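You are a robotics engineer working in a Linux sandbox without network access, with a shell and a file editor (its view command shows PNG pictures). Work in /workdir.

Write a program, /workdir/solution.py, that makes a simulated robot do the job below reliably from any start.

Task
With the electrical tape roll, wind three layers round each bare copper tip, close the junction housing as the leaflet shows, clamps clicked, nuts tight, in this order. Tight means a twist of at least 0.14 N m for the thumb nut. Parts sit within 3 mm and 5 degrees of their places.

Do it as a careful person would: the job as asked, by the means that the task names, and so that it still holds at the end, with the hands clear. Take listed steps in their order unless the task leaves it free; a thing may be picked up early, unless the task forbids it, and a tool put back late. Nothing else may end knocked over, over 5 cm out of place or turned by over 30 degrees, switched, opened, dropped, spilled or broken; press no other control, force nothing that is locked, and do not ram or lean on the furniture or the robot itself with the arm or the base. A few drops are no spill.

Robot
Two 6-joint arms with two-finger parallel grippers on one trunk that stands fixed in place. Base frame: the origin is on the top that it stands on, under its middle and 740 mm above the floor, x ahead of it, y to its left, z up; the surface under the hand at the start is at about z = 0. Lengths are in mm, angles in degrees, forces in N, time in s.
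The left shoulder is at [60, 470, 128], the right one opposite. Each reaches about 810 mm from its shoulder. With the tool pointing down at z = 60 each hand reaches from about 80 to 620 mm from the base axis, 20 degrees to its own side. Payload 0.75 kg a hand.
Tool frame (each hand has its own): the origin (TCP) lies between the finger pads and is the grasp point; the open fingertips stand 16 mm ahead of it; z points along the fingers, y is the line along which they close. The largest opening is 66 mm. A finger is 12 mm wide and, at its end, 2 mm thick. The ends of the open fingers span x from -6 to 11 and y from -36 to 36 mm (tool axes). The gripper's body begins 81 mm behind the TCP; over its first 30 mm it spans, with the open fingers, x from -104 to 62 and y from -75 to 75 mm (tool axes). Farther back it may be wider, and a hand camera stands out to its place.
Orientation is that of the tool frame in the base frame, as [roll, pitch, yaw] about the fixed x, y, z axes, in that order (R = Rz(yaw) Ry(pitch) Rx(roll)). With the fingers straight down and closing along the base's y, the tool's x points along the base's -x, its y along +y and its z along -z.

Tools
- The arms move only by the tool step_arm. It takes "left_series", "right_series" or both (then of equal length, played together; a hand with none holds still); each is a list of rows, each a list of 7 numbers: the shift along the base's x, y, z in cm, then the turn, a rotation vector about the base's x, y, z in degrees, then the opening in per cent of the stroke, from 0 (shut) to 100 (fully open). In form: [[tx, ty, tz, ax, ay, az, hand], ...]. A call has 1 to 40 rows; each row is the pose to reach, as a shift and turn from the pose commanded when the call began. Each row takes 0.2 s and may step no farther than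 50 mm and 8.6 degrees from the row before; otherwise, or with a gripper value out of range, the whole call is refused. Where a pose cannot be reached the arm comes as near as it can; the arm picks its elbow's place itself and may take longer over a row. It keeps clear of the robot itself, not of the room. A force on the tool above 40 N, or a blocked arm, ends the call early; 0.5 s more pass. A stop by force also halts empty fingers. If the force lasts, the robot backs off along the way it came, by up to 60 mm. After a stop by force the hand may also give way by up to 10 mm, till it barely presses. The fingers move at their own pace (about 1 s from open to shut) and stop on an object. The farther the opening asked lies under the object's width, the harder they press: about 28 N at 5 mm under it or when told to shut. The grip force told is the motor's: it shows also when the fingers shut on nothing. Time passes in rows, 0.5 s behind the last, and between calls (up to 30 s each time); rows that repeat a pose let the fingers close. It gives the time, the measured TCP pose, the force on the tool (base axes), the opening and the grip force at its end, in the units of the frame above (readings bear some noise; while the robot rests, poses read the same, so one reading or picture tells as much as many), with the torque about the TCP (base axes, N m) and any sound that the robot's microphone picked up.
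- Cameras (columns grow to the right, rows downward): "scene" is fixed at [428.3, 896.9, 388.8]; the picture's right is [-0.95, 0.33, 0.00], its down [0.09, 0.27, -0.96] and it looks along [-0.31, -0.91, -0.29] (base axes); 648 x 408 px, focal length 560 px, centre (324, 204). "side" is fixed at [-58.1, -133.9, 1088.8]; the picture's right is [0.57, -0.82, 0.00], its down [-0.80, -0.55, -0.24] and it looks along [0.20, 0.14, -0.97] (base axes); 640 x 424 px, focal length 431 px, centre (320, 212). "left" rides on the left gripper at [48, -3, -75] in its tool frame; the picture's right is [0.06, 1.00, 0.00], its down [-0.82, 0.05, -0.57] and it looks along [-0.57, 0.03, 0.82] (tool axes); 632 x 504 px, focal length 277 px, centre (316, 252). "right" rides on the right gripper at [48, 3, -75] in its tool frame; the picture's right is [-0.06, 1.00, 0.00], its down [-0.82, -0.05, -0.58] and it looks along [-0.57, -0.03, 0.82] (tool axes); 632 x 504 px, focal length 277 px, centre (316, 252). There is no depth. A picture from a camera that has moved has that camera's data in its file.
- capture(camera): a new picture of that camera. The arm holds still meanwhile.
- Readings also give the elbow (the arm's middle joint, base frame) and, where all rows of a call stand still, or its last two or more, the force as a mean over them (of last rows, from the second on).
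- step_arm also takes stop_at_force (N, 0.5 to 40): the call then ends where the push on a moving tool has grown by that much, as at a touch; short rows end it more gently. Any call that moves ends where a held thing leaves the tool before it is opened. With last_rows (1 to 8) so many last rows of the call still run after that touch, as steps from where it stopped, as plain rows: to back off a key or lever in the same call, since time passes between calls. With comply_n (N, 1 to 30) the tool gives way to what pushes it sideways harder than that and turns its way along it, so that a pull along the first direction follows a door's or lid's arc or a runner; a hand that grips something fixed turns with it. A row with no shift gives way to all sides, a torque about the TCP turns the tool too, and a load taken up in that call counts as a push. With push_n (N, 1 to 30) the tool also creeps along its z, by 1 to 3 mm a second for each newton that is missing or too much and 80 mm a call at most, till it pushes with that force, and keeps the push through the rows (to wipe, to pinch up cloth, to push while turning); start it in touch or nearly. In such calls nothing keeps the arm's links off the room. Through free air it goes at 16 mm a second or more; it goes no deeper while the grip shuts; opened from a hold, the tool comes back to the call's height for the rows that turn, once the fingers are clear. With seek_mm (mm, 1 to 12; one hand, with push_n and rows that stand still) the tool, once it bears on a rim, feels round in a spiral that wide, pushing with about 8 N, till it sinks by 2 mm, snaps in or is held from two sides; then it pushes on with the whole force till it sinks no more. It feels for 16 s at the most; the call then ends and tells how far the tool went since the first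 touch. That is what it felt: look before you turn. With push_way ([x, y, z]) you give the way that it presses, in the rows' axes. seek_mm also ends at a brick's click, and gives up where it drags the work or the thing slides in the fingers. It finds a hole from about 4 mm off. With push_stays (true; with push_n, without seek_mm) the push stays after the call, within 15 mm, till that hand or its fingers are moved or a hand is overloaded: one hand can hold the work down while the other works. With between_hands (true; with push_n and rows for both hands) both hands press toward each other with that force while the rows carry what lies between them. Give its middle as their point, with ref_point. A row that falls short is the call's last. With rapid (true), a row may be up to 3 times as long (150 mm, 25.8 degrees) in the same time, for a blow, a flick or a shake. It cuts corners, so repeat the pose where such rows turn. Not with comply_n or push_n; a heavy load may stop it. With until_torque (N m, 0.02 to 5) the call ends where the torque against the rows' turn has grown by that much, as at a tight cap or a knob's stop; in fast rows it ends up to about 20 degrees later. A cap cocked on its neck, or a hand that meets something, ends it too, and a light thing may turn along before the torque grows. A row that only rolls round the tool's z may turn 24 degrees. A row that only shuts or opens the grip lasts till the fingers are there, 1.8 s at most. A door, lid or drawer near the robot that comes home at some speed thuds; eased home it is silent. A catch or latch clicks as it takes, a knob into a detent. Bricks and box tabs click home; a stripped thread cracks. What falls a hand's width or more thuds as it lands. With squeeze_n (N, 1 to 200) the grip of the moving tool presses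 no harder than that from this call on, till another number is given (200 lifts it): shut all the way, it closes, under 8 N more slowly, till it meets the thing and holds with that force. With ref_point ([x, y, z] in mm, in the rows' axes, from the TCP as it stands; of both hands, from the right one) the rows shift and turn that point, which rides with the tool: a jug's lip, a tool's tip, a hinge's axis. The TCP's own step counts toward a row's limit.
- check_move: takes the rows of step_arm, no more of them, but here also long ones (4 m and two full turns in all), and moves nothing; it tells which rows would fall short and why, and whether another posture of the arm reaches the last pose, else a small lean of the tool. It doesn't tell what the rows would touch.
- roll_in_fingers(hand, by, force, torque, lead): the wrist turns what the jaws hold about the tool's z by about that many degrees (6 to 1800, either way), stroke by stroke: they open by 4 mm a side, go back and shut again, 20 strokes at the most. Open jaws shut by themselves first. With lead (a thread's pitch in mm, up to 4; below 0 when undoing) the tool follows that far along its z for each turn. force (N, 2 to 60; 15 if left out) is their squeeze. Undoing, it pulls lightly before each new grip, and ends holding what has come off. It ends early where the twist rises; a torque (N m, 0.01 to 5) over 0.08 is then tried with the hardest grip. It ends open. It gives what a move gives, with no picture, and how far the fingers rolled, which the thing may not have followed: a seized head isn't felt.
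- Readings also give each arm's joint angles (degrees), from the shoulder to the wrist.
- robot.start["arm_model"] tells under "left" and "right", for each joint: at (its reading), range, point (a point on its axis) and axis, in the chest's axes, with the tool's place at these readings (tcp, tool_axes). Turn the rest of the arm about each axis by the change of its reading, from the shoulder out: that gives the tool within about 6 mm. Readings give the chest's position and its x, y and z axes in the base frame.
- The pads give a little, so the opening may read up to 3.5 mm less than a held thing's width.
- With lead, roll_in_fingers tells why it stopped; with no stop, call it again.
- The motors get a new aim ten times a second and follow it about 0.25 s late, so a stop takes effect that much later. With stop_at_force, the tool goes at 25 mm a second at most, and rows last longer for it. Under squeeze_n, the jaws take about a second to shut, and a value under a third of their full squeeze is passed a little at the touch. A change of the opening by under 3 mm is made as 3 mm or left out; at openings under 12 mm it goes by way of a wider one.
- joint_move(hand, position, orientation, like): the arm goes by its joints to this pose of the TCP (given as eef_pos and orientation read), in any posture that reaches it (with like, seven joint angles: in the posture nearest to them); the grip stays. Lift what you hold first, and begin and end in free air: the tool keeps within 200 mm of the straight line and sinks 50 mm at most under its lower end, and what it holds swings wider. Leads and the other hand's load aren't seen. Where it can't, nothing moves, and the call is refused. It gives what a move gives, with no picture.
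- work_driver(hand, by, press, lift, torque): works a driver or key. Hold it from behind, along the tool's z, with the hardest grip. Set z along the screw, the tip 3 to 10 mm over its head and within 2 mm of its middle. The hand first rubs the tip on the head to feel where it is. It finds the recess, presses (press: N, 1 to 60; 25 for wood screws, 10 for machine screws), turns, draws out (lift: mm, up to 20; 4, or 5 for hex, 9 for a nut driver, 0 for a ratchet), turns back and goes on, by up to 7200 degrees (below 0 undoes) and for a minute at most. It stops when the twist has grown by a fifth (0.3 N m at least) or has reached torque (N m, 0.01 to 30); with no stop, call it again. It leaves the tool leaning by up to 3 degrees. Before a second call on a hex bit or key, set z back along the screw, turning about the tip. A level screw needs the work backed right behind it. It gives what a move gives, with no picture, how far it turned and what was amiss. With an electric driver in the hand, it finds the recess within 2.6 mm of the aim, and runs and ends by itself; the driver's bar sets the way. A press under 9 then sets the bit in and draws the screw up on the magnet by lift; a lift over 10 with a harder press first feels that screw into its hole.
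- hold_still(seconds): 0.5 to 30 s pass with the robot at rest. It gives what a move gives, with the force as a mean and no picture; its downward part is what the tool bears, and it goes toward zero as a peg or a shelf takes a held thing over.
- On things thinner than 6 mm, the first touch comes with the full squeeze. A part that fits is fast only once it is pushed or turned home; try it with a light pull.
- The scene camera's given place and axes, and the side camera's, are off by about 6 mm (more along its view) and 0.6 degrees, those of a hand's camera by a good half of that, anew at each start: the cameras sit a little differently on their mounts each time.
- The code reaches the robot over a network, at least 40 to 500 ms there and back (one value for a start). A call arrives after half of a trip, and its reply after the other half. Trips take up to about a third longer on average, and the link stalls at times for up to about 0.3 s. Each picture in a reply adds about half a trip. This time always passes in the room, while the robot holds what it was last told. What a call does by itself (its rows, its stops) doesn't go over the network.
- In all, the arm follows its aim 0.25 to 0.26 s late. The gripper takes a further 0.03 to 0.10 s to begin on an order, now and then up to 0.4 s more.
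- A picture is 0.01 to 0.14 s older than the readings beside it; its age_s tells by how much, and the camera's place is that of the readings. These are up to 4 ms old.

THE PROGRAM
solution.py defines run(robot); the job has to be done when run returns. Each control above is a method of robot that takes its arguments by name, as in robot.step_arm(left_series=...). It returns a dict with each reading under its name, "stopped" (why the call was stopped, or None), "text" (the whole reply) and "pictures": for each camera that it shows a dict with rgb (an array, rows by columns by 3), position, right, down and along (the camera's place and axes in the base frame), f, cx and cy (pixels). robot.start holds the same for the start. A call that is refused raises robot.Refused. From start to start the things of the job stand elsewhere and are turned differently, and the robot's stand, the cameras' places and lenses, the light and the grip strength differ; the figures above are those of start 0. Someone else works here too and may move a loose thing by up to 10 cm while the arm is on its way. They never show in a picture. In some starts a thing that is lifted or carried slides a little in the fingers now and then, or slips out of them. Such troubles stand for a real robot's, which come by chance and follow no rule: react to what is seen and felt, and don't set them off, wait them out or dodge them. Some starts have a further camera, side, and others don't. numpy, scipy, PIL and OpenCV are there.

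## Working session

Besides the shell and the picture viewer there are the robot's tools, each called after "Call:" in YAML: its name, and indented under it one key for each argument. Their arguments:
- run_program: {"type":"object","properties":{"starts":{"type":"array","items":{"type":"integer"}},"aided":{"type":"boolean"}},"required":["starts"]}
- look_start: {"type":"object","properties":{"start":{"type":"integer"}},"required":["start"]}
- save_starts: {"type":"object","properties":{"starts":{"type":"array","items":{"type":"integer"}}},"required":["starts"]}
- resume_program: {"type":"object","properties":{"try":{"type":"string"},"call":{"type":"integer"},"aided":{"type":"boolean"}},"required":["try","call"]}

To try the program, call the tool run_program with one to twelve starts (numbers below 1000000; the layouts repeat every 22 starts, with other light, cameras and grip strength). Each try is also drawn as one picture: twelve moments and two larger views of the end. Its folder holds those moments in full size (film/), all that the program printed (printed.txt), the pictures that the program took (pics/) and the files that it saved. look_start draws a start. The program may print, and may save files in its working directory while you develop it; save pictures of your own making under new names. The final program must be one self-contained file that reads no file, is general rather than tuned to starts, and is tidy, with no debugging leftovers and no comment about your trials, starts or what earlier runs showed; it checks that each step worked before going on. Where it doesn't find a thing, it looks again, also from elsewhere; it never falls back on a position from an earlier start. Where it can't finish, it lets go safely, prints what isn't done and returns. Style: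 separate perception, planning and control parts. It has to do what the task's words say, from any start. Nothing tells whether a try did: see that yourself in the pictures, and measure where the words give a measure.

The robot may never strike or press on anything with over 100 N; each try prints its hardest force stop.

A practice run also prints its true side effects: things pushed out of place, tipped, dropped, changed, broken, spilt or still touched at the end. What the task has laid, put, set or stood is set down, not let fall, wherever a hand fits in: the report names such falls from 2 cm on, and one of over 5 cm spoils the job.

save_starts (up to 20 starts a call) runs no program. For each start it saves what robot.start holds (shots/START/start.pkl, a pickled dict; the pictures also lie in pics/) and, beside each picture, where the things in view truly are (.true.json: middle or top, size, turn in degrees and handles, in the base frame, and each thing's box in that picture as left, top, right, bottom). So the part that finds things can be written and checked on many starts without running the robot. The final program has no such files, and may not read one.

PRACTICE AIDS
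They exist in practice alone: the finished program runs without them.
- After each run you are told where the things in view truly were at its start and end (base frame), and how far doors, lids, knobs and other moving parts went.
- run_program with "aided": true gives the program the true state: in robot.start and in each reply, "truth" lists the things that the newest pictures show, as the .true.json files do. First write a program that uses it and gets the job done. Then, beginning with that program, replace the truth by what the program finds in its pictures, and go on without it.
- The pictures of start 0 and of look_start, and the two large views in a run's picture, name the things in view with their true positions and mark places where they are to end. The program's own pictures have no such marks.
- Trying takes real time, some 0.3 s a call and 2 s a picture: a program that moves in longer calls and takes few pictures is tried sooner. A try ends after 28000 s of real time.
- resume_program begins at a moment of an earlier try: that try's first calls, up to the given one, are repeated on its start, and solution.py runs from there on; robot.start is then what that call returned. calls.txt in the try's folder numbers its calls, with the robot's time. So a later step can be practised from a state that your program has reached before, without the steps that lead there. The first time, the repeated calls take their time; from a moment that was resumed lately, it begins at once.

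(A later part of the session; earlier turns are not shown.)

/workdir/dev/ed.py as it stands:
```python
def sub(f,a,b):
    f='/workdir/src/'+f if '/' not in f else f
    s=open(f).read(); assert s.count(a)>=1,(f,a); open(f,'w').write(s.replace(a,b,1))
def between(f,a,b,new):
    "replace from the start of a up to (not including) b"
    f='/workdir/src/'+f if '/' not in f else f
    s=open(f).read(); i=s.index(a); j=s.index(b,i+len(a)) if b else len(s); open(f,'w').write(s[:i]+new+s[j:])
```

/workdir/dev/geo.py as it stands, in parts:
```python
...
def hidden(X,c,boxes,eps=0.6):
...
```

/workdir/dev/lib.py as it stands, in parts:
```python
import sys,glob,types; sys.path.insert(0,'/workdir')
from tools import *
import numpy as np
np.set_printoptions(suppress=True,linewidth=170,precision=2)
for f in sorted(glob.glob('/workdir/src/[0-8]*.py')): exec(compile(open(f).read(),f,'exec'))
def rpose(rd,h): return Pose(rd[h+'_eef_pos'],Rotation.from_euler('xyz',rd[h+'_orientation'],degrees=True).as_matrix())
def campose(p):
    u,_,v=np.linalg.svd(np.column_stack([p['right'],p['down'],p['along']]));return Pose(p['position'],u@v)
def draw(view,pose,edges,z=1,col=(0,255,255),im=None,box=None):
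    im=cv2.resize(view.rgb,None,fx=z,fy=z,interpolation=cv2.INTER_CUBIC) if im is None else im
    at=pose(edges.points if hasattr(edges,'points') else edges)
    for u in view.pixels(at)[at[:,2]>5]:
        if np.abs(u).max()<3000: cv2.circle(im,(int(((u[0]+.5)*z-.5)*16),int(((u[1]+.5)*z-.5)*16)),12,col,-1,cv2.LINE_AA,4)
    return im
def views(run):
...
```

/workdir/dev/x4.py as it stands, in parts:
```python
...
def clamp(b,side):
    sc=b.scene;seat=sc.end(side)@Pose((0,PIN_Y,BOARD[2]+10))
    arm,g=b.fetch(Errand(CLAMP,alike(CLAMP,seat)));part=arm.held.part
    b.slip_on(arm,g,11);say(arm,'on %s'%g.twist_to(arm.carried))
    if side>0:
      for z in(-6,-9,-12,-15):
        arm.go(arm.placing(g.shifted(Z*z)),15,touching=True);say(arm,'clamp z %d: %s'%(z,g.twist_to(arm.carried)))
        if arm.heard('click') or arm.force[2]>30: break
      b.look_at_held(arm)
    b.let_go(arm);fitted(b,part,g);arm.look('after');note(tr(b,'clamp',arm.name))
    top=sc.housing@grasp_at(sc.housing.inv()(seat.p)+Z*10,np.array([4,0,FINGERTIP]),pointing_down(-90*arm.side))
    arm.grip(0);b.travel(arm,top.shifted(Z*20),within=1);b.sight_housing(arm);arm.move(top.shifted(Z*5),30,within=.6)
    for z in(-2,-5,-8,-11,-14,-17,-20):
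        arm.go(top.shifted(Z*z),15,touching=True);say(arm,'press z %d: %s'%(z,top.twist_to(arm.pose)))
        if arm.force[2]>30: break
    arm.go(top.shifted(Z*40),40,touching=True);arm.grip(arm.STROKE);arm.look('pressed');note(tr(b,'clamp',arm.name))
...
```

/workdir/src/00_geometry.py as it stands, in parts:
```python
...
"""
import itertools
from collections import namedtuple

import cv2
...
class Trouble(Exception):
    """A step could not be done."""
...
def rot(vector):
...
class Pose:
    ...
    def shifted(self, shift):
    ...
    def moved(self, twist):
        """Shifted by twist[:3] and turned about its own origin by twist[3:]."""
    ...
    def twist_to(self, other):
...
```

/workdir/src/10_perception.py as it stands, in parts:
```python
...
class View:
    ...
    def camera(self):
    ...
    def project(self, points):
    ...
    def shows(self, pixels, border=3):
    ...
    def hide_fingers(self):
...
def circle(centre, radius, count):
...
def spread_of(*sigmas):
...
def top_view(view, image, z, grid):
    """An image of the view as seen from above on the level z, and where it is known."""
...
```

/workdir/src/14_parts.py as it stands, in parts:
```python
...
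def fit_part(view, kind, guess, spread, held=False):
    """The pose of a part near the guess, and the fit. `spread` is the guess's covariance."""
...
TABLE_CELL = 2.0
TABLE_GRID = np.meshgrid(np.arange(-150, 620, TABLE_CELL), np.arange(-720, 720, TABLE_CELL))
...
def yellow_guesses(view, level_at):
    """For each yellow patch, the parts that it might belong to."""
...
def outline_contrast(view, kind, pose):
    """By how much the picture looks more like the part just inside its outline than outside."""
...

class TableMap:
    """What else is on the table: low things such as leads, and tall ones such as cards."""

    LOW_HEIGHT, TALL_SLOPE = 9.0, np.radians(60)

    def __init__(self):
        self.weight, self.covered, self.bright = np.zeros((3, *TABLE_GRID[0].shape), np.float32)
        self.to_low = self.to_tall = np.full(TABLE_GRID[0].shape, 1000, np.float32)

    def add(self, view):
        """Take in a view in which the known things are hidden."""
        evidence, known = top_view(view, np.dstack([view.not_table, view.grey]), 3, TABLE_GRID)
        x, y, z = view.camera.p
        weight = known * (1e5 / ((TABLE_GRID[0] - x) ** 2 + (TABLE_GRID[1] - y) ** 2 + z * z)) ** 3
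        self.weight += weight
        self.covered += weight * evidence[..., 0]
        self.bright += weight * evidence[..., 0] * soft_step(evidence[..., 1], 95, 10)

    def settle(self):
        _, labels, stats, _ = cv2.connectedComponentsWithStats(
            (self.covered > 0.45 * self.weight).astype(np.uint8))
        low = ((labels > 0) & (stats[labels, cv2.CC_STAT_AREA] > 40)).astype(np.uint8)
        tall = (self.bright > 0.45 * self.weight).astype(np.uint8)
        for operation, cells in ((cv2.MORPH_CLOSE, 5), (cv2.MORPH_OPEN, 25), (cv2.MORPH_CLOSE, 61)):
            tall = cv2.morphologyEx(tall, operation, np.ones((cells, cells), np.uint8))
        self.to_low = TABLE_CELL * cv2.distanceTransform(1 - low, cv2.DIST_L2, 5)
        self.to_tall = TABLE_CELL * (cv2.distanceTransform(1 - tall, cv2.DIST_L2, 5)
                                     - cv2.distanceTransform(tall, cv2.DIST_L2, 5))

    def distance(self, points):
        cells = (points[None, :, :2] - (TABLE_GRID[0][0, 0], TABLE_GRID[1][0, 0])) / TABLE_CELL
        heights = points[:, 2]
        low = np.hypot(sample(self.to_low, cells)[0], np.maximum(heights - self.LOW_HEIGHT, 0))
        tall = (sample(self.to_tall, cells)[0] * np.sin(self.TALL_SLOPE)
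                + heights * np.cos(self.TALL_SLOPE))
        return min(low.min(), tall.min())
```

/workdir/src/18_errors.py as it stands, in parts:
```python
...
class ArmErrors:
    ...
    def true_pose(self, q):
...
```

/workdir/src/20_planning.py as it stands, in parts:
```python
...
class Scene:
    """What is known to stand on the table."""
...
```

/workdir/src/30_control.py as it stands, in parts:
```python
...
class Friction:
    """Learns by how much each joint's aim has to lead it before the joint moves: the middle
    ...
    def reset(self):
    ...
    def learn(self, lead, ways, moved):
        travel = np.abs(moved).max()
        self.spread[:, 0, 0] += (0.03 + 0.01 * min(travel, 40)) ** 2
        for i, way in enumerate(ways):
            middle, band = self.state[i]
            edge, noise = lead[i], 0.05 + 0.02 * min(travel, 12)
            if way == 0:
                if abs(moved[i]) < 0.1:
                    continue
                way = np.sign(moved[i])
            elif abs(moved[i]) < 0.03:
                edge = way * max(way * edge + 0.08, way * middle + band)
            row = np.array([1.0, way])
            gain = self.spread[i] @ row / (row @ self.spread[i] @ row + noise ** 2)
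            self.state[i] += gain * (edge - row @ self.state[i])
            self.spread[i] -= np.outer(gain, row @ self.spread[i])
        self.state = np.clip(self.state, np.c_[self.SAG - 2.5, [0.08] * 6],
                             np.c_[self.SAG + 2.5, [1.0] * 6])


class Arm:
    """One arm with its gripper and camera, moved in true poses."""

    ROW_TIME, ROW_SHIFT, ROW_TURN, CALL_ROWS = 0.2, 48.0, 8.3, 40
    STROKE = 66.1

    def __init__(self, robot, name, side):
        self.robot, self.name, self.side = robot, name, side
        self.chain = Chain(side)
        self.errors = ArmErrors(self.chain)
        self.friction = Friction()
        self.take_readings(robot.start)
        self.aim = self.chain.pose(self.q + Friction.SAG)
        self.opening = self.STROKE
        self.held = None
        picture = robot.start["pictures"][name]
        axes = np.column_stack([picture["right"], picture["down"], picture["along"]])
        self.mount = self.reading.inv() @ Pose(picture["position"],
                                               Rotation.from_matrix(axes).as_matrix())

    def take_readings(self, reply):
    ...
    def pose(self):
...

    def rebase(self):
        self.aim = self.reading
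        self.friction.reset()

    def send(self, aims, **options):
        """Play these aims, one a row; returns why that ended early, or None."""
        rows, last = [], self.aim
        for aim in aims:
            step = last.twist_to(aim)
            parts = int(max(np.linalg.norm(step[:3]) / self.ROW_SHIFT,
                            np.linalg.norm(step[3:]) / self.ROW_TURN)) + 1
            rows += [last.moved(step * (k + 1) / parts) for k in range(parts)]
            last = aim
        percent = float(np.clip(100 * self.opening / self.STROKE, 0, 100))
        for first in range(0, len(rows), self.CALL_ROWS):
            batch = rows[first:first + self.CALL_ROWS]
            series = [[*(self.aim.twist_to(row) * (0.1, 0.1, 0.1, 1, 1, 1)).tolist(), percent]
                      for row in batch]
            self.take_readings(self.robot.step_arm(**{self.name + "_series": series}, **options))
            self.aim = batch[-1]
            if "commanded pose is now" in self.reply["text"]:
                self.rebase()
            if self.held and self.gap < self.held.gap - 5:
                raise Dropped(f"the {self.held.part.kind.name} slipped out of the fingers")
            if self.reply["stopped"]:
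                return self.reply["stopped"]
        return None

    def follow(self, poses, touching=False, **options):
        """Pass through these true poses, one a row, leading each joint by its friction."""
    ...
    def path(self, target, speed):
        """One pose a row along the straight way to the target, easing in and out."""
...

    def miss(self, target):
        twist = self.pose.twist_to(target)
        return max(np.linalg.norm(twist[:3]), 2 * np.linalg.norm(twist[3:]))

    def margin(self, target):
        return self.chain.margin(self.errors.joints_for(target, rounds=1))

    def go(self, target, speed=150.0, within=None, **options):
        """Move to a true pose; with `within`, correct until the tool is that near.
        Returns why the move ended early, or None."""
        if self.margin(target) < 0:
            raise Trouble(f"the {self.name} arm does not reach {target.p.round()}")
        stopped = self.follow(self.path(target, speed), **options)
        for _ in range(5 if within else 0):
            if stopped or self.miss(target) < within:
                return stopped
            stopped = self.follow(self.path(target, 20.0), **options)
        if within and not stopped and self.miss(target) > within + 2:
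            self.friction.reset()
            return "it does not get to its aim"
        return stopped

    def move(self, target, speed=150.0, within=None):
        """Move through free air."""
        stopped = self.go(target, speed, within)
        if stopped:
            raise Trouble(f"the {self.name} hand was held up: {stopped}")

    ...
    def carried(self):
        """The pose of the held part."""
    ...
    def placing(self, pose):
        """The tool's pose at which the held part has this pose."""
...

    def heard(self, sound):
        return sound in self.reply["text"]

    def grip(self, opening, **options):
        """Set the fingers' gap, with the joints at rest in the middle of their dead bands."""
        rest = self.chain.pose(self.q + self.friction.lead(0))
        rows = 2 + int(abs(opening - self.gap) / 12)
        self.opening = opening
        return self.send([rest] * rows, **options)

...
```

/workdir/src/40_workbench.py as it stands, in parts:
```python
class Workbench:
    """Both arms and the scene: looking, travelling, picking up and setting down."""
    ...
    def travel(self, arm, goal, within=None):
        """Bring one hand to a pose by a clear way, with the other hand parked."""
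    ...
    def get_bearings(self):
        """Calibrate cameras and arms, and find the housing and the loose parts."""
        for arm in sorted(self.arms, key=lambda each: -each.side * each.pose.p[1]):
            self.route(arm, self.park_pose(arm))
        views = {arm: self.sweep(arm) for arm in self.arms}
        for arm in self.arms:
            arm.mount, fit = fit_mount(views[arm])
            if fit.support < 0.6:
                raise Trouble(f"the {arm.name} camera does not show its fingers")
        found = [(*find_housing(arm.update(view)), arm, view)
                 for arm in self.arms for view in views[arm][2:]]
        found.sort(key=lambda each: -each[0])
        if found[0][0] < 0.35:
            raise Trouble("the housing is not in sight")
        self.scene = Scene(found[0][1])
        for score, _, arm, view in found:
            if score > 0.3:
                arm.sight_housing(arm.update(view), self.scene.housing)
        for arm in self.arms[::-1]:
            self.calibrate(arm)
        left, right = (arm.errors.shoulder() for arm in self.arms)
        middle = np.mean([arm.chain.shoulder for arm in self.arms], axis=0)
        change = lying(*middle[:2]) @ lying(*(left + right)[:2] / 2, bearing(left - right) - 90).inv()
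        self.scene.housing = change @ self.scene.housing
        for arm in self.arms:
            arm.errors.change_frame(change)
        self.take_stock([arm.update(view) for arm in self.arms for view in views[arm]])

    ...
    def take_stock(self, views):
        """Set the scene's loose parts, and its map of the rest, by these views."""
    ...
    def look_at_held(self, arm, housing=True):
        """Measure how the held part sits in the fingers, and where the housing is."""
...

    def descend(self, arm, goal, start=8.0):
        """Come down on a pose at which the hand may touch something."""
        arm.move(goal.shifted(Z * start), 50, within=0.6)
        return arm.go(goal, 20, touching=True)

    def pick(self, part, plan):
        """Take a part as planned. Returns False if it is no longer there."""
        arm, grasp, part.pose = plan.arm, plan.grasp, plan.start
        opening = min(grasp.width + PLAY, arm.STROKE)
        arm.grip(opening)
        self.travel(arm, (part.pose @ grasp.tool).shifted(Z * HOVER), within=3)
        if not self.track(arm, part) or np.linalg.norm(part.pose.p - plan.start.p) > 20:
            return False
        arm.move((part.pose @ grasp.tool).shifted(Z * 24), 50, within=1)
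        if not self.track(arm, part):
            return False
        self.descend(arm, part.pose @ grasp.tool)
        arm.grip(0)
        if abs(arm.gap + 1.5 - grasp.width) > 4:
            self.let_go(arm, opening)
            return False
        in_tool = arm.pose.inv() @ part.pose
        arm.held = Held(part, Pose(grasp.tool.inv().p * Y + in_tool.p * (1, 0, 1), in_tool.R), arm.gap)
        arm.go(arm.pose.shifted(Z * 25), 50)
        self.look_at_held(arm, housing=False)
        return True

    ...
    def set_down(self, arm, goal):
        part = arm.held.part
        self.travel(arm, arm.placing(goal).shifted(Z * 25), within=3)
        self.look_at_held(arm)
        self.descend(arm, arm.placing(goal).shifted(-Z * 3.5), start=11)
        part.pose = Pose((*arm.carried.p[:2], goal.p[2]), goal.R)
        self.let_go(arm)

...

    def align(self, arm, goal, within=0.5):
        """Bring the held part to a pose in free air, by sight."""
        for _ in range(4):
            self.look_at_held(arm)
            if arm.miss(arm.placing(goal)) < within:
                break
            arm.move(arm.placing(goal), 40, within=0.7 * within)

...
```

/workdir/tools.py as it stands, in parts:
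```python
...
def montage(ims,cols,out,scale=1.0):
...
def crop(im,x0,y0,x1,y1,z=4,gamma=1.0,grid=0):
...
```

View /workdir/pics/a.png

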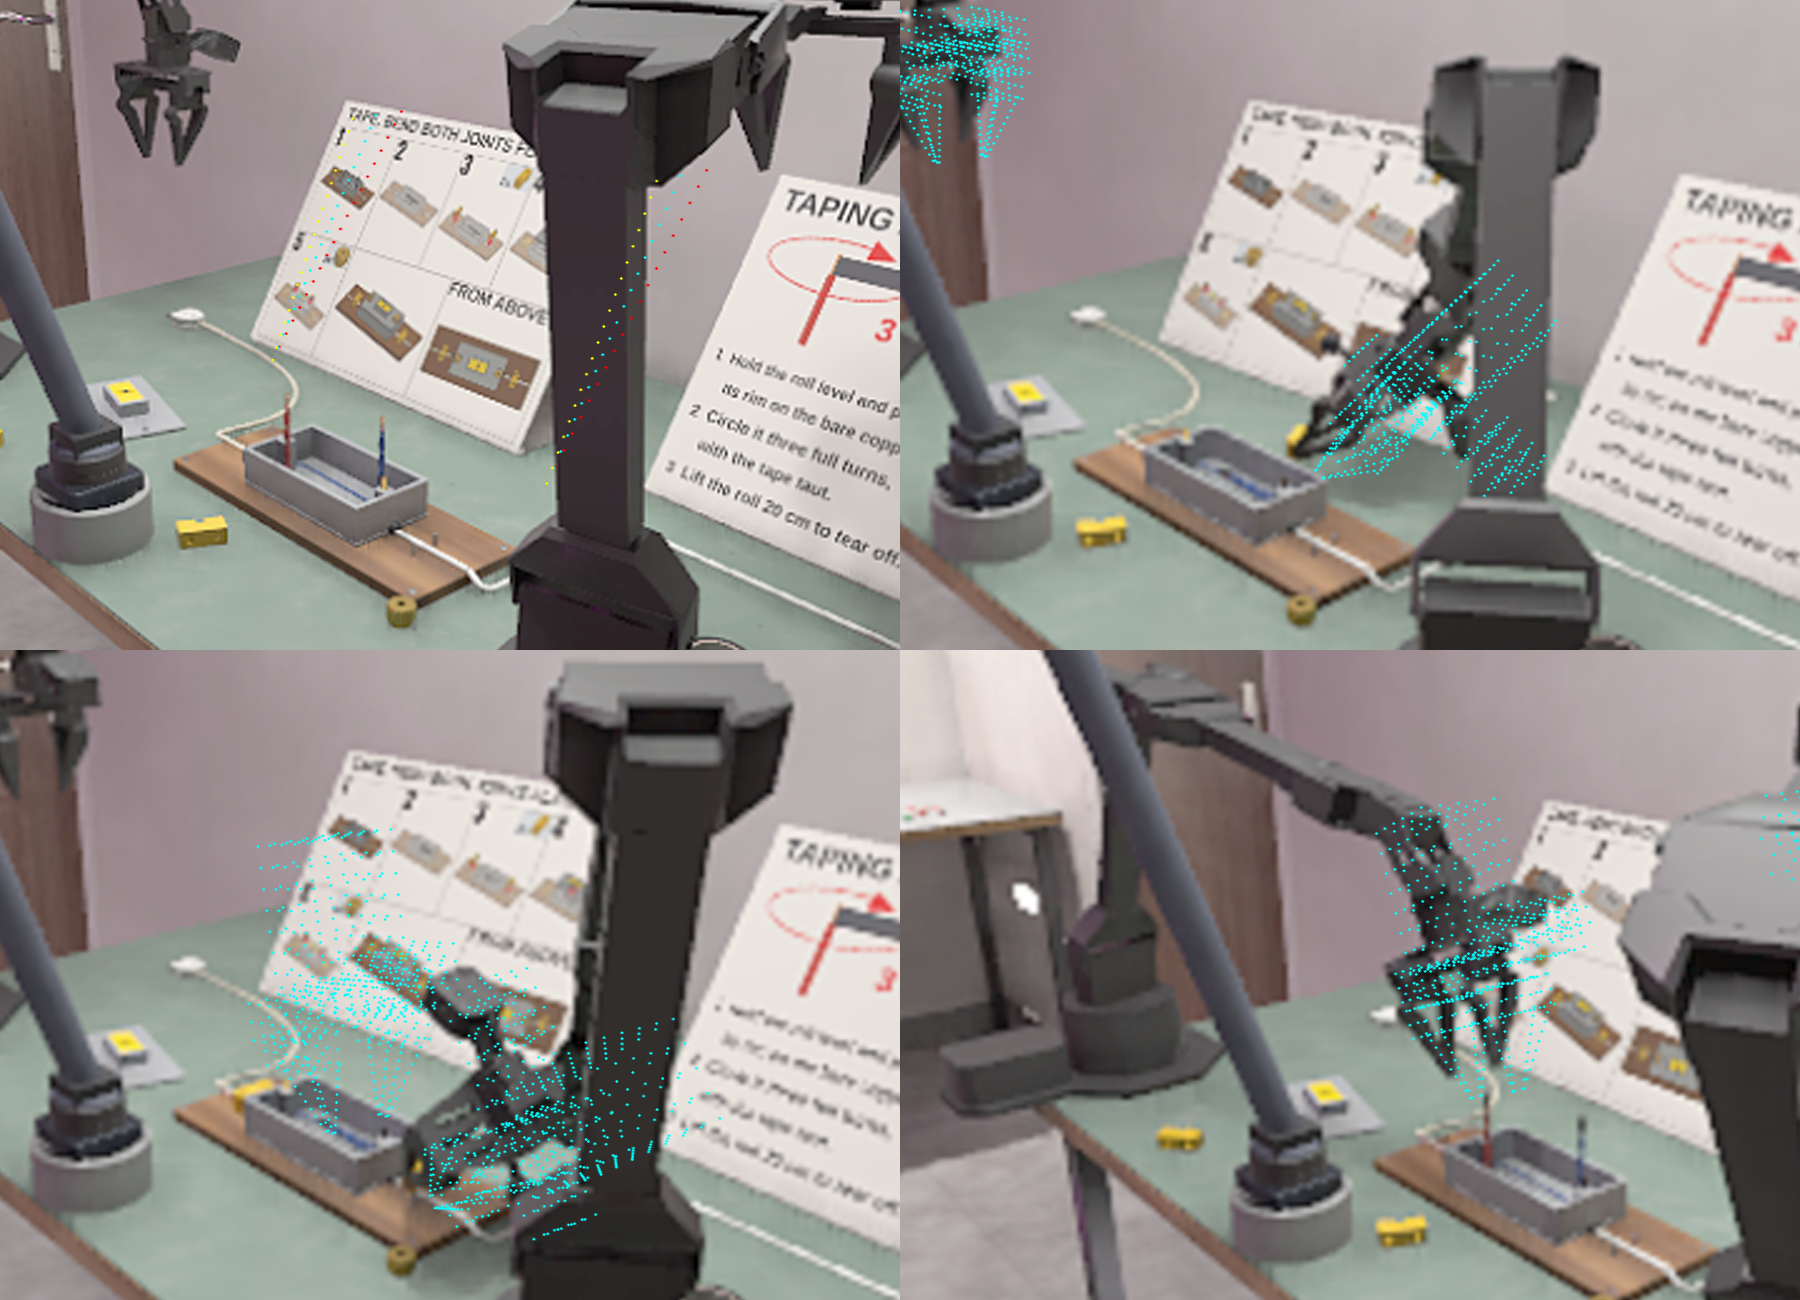

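```bash
cd /workdir && cat > dev/tmap.py <<'E'
exec(open('/workdir/dev/lib.py').read())
ims=[]
for run in sys.argv[1:]:
    V=views(run);H=Pose(*V[0].d['H'])
    sw=[v for v in V if v.tag=='sweep'][:12]
    b=Workbench.__new__(Workbench);b.scene=Scene(H);b.take_stock(sw);t=b.scene.table
    acc=0;w=0
    for v in sw:
        v.hide_fingers();c,k=top_view(v,v.colour,3,TABLE_GRID);x,y,z=v.camera.p;ww=k*(1e5/((TABLE_GRID[0]-x)**2+(TABLE_GRID[1]-y)**2+z*z))**3;acc=acc+c*ww[...,None];w=w+ww
    im=np.clip(acc/(w[...,None]+1e-9),0,255).astype(np.uint8)
    im[(np.abs(t.to_tall)<3)]=(255,0,0);im[(t.to_low>0)&(t.to_low<3)]=(0,255,255)
    for p in b.scene.loose: cv2.circle(im,(int((p.pose.p[0]+150)/2),int((p.pose.p[1]+720)/2)),4,(255,0,255),-1)
    cv2.circle(im,((438+150)//2,(720-145)//2),4,(255,255,0),-1)
    ims.append(im[::-1])
montage(ims,4,'pics/a.png',1.2)
E
python3 dev/tmap.py 009 008 007_start23 007_start24
```

```text
Traceback (most recent call last):
  File "/workdir/dev/tmap.py", line 4, in <module>
    V=views(run);H=Pose(*V[0].d['H'])
                         ~~~~~~^^^^^
KeyError: 'H'
```

View /workdir/pics/a.png

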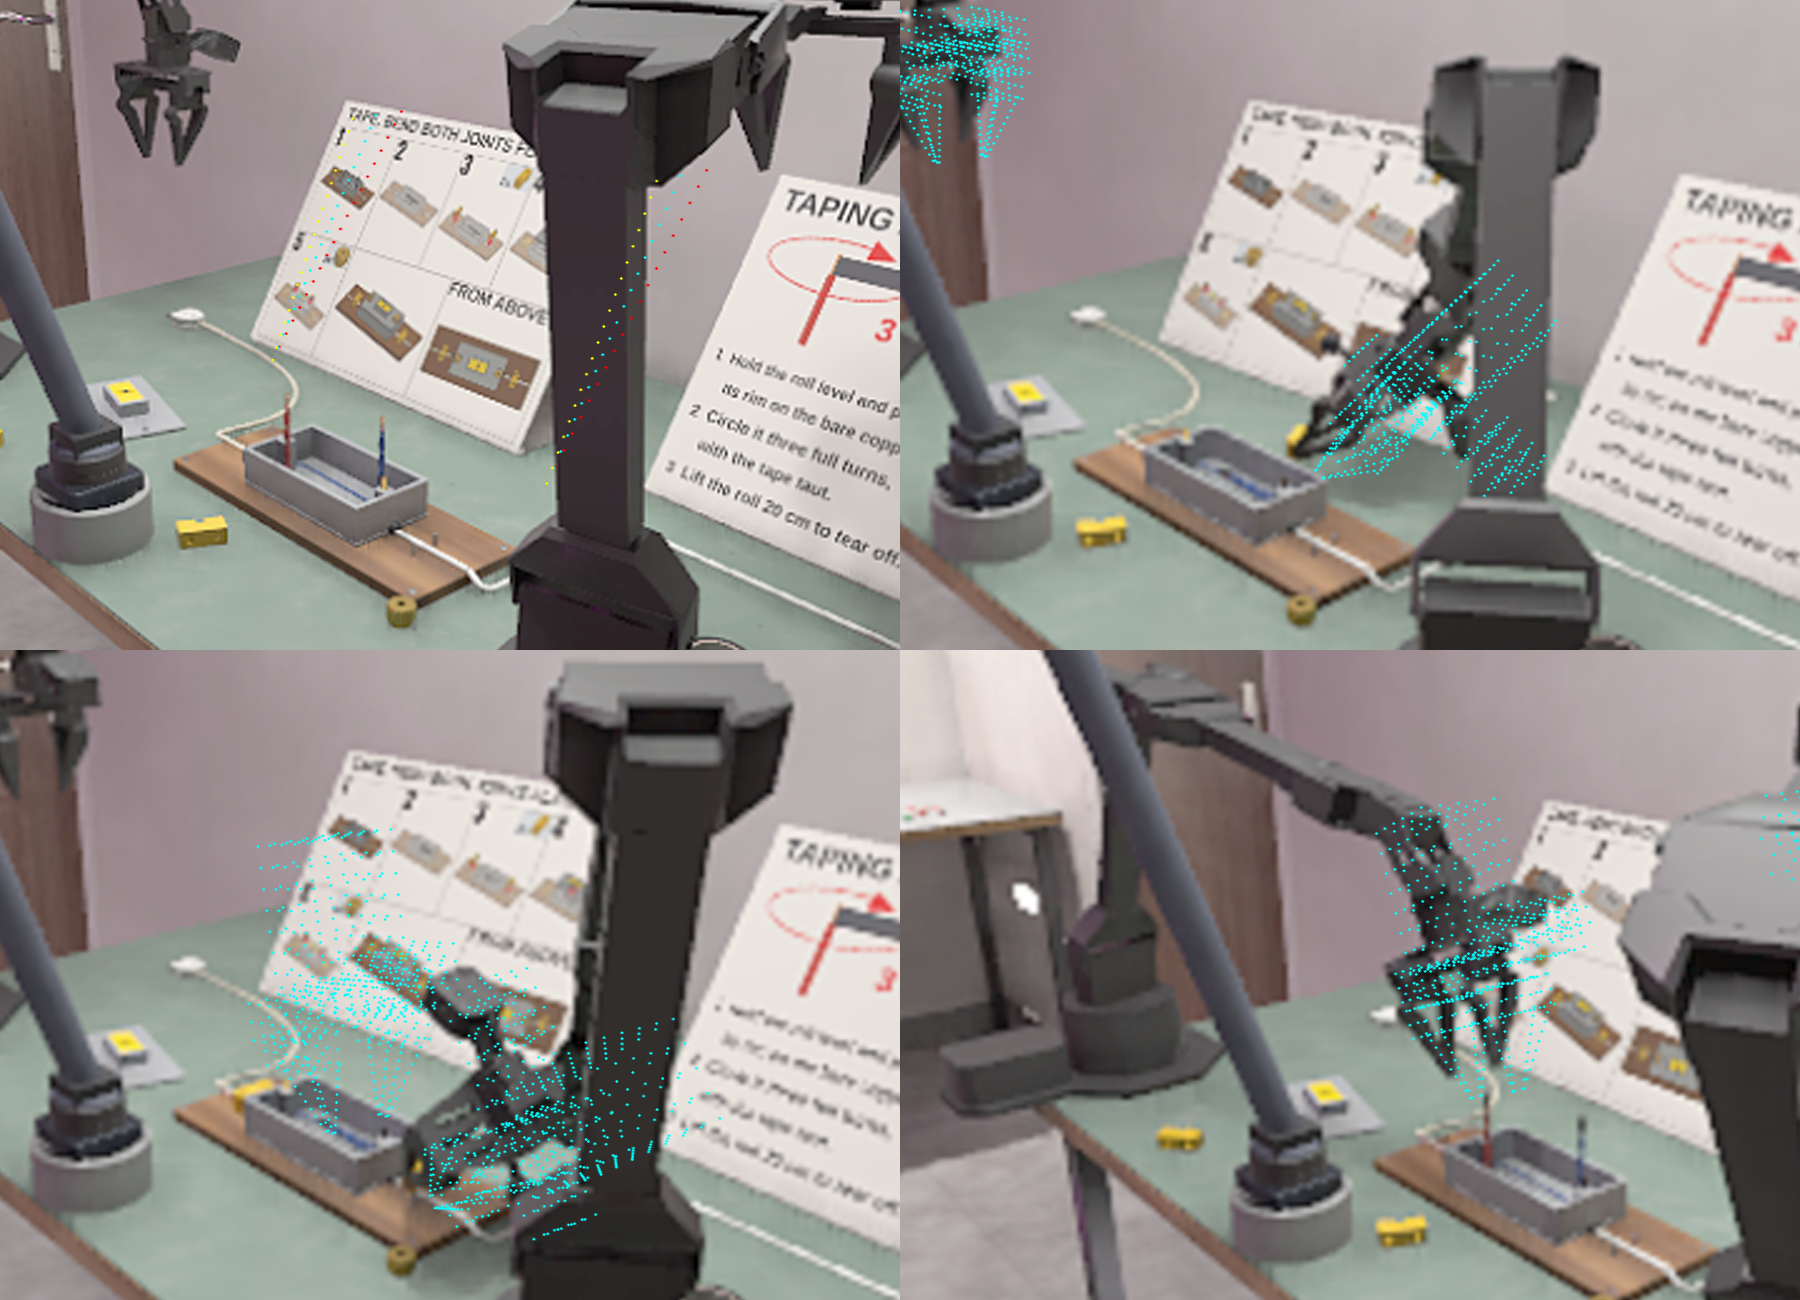

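```bash
cd /workdir && python3 dev/tmap.py 009 008 && python3 -c "
from PIL import Image
im=Image.open('/workdir/pics/a.png');im.crop((0,0,im.width//2,im.height)).save('/workdir/pics/a.png')"
```

```text
(no output)
```

View /workdir/pics/a.png

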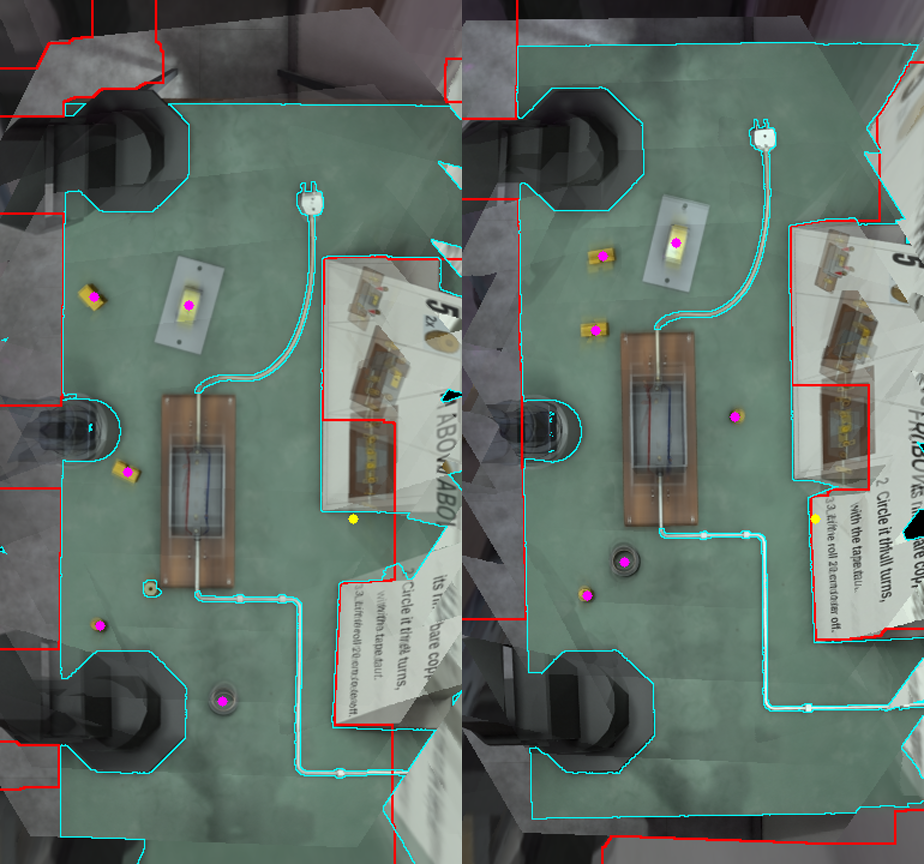

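```bash
cd /workdir && cat > /tmp/e.py <<'E'
exec(open('/workdir/dev/ed.py').read())
P='14_parts.py'
between(P,'class TableMap:','    def distance(self, points):','''class TableMap:
    """What else is on the table: slim things such as leads, which are low, and broad ones
    ahead of the robot's feet such as the cards, which rise with a slope."""

    LOW_HEIGHT, TALL_SLOPE, FEET_END = 9.0, np.radians(68), 175.0

    def __init__(self):
        self.weight, self.covered = np.zeros((2, *TABLE_GRID[0].shape), np.float32)
        self.to_low = self.to_tall = np.full(TABLE_GRID[0].shape, 1000, np.float32)

    def add(self, view):
        """Take in a view in which the known things are hidden."""
        evidence, known = top_view(view, view.not_table, 3, TABLE_GRID)
        x, y, z = view.camera.p
        weight = known * (1e5 / ((TABLE_GRID[0] - x) ** 2 + (TABLE_GRID[1] - y) ** 2 + z * z)) ** 3
        self.weight += weight
        self.covered += weight * evidence

    def settle(self):
        _, labels, stats, _ = cv2.connectedComponentsWithStats(
            (self.covered > 0.45 * self.weight).astype(np.uint8))
        low = ((labels > 0) & (stats[labels, cv2.CC_STAT_AREA] > 40)).astype(np.uint8)
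        tall = low * (TABLE_GRID[0] > self.FEET_END)
        for operation, cells in ((cv2.MORPH_CLOSE, 5), (cv2.MORPH_OPEN, 25), (cv2.MORPH_CLOSE, 61)):
            tall = cv2.morphologyEx(tall, operation, np.ones((cells, cells), np.uint8))
        self.to_low = TABLE_CELL * cv2.distanceTransform(1 - low, cv2.DIST_L2, 5)
        self.to_tall = TABLE_CELL * (cv2.distanceTransform(1 - tall, cv2.DIST_L2, 5)
                                     - cv2.distanceTransform(tall, cv2.DIST_L2, 5))

''')
C='30_control.py'
sub(C,"0.05 + 0.02 * min(travel, 12)","0.11 + 0.015 * min(travel, 12)")
sub(C,"if abs(moved[i]) < 0.1:","if abs(moved[i]) < 0.25:")
sub(C,"elif abs(moved[i]) < 0.03:\n                edge = way * max(way * edge + 0.08,","elif way * moved[i] < 0.06:\n                edge = way * max(way * edge + 0.12,")
sub(C,'''    STROKE = 66.1
''','''    STROKE = 66.1
    WEIGHTS = np.array([1.0, 1.0, 0.5, 0.7, 0.7, 1.2])      # of a miss in each axis
    JERK = np.array([0.08, 0.1, 0.1, 0.13, 0.15, 0.1])      # by which a joint misses a small step
''')
sub(C,'''        self.held = None
''','''        self.held = None
        self.sounds = []
''')
between(C,"    def rebase(self):","    def send(",'''    def take_reply(self, reply):
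        self.take_readings(reply)
        self.sounds += re.findall(r"heard: (.*)", reply["text"])

    def rebase(self):
        """Go on from the reading after the robot has changed the aim by itself."""
        self.aim = self.reading
        self.friction.reset()

    def anchor(self):
        """In free air, give the robot the aim outright, so that the two agree on it."""
        aim = self.chain.pose(self.q + Friction.SAG)
        try:
            self.take_reply(self.robot.joint_move(
                hand=self.name, position=aim.p.tolist(), like=self.reply[self.name + "_joint angles"],
                orientation=Rotation.from_matrix(aim.R).as_euler("xyz", degrees=True).tolist()))
        except self.robot.Refused:
            return
        self.aim = aim
        self.friction.reset()

''')
sub(C,'''            self.take_readings(self.robot.step_arm(**{self.name + "_series": series}, **options))
            self.aim = batch[-1]
            if "commanded pose is now" in self.reply["text"]:
                self.rebase()
''','''            self.take_reply(self.robot.step_arm(**{self.name + "_series": series}, **options))
            self.aim = batch[-1]
            short = re.search(r"hand out of reach.*", self.reply["text"])
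            if short or "commanded pose is now" in self.reply["text"]:
                self.rebase()
''')
sub(C,'''            if self.reply["stopped"]:
                return self.reply["stopped"]
''','''            if self.reply["stopped"] or short:
                return self.reply["stopped"] or short.group()
''')
between(C,"    def miss(self, target):","    def margin(",'''    def miss(self, target):
        twist = self.pose.twist_to(target) * self.WEIGHTS
        return max(np.linalg.norm(twist[:3]), np.linalg.norm(twist[3:]))

    def nearer(self, target):
        """A pose near the target that takes only those joints whose step outweighs its jerk."""
        miss = self.pose.twist_to(target) * self.WEIGHTS
        jacobian = self.chain.jacobian(self.q) * self.WEIGHTS[:, None]
        options = []
        for joints in list(itertools.product((0, 1), repeat=6))[1:]:
            moving = jacobian * joints
            step = np.linalg.lstsq(moving, miss, rcond=None)[0]
            options.append((np.sum((miss - moving @ step) ** 2) + np.sum((moving * self.JERK) ** 2), step))
        return self.errors.true_pose(self.q + min(options, key=lambda each: each[0])[1])

''')
between(C,"        for _ in range(5 if within else 0):","    def move(",'''        for _ in range(7 if within else 0):
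            if stopped or self.miss(target) < within:
                return stopped
            stopped = self.follow(self.path(self.nearer(target), 20.0), **options)
        if within and not stopped and self.miss(target) > within + 4:
            self.friction.reset()
            return "it does not get to its aim"
        return stopped

    def sink(self, target, beyond):
        """Come straight down in small steps until something bears the tool, at most so far
        beyond the target. The steps are the smaller the stiffer the arm is."""
        lever = np.hypot(*(target.p - self.chain.shoulder)[:2])
        step = np.clip((lever / 200) ** 2, 1.0, 4.0)
        for height in np.arange(self.pose.p[2] - target.p[2] - step, -beyond - step, -step):
            stopped = self.go(target.shifted(Z * height), 20, touching=True)
            if stopped or (height < 3 and self.pose.p[2] - target.p[2] - height > 0.5 + step / 2):
                return

''')
between(C,"    def heard(self","    def grip(",'')
sub('00_geometry.py',"import itertools\n","import itertools\nimport re\n")
W='40_workbench.py'
sub(W,'''        for arm in sorted(self.arms, key=lambda each: -each.side * each.pose.p[1]):
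''','''        for arm in sorted(self.arms, key=lambda each: -each.side * each.pose.p[1]):
            arm.anchor()
''')
between(W,"    def descend(","    def pick(",'')
sub(W,'''        self.descend(arm, part.pose @ grasp.tool)
''','''        arm.move((part.pose @ grasp.tool).shifted(Z * 7), 50, within=0.7)
        arm.go(part.pose @ grasp.tool, 20, touching=True)
''')
sub(W,'''        self.descend(arm, arm.placing(goal).shifted(-Z * 3.5), start=11)
''','''        arm.move(arm.placing(goal).shifted(Z * 7), 50, within=1)
        arm.sink(arm.placing(goal), 6)
''')
between(W,"    def align(",None,'''    def align(self, arm, goal, within=0.6):
        """Bring the held part to a pose in free air, by sight."""
        for _ in range(3):
            arm.move(arm.placing(goal), 40, within)
            self.look_at_held(arm)
            if arm.miss(arm.placing(goal)) < within + 0.3:
                return

    def lower_onto(self, arm, touch, depth):
        """Lower the held part to the pose at which it meets its pins, and that much further.
        Returns how far it sank."""
        self.align(arm, touch.shifted(Z * 7))
        arm.move(arm.placing(touch.shifted(Z * 3.5)), 20, within=0.55)
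        arm.go(arm.placing(touch.shifted(-Z * depth)), 15, touching=True)
        return touch.p[2] - arm.carried.p[2]

    def slip_on(self, arm, seat, pins):
        """Slip the held part over two pins of this height, down to its seat."""
        touch = seat.shifted(Z * pins)
        self.travel(arm, arm.placing(touch.shifted(Z * 22)), within=2)
        self.look_at_held(arm)
        for _ in range(4):
            if self.lower_onto(arm, touch, 6.5) < 3:
                arm.follow([arm.placing(touch.shifted(rot(Z * 40 * k) @ X * min(k, 27 - k, 20) / 7 - Z * 6.5))
                            for k in range(28)], touching=True)
            if arm.carried.p[2] < touch.p[2] - 3:
                arm.sink(arm.placing(seat), 4)
                if arm.carried.p[2] < seat.p[2] + 4:
                    return
            arm.go(arm.placing(touch.shifted(Z * 12)), 20, touching=True)
        raise Trouble(f"the {arm.held.part.kind.name} does not go onto its pins")
''')
sub('/workdir/dev/x4.py',"arm.heard('click')","'snap' in arm.reply['text']")
E
python3 /tmp/e.py
cat > /tmp/a.py <<'E'
exec(open('/workdir/dev/lib.py').read())
V=views('009');H=Pose(*V[0].d['H']);sc=Scene(H);ims=[]
for v in V[:12]:
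    u=v.project(np.array([106,-262,8.]))
    if not v.shows(u[None,None])[0,0]: continue
    G=[g for gs in yellow_guesses(v,sc.level_at) for g in gs if np.hypot(*(g[1].p[:2]-[106,-262]))<30]
    o=[]
    for k,g in G:
        pose,fit=fit_part(v,k,g,spread_of(4,4,2,.7,.7,10));o.append((k.name,g.p.round(),pose.p.round(),round(fit.support,2),fit.count,round(outline_contrast(v,k,pose),2)))
    print(v.hand,u,o);x,y=u.astype(int)
    ims+=[crop(v.rgb,x-30,y-30,x+30,y+30,4),crop((np.dstack([v.yellow]*3)*255).astype(np.uint8),x-30,y-30,x+30,y+30,4)]
montage(ims,6,'pics/a.png')
E
python3 /tmp/a.py
```

```text
left [246.81 452.96] []
left [246.01 424.3 ] []
left [245.15 396.7 ] []
left [243.29 367.71] []
left [244.62 331.31] []
left [241.67 286.55] [('thumb nut', array([ 105., -262.,    8.]), array([ 105., -262.,    8.]), np.float64(0.5), 40, 0.35)]
right [367.16 327.63] [('thumb nut', array([ 104., -254.,    8.]), array([ 104., -254.,    8.]), np.float64(0.65), 52, 0.23)]
right [374.82 277.09] [('thumb nut', array([ 103., -258.,    8.]), array([ 103., -259.,    8.]), np.float64(0.78), 62, 0.38)]
right [411.22  88.89] []
```

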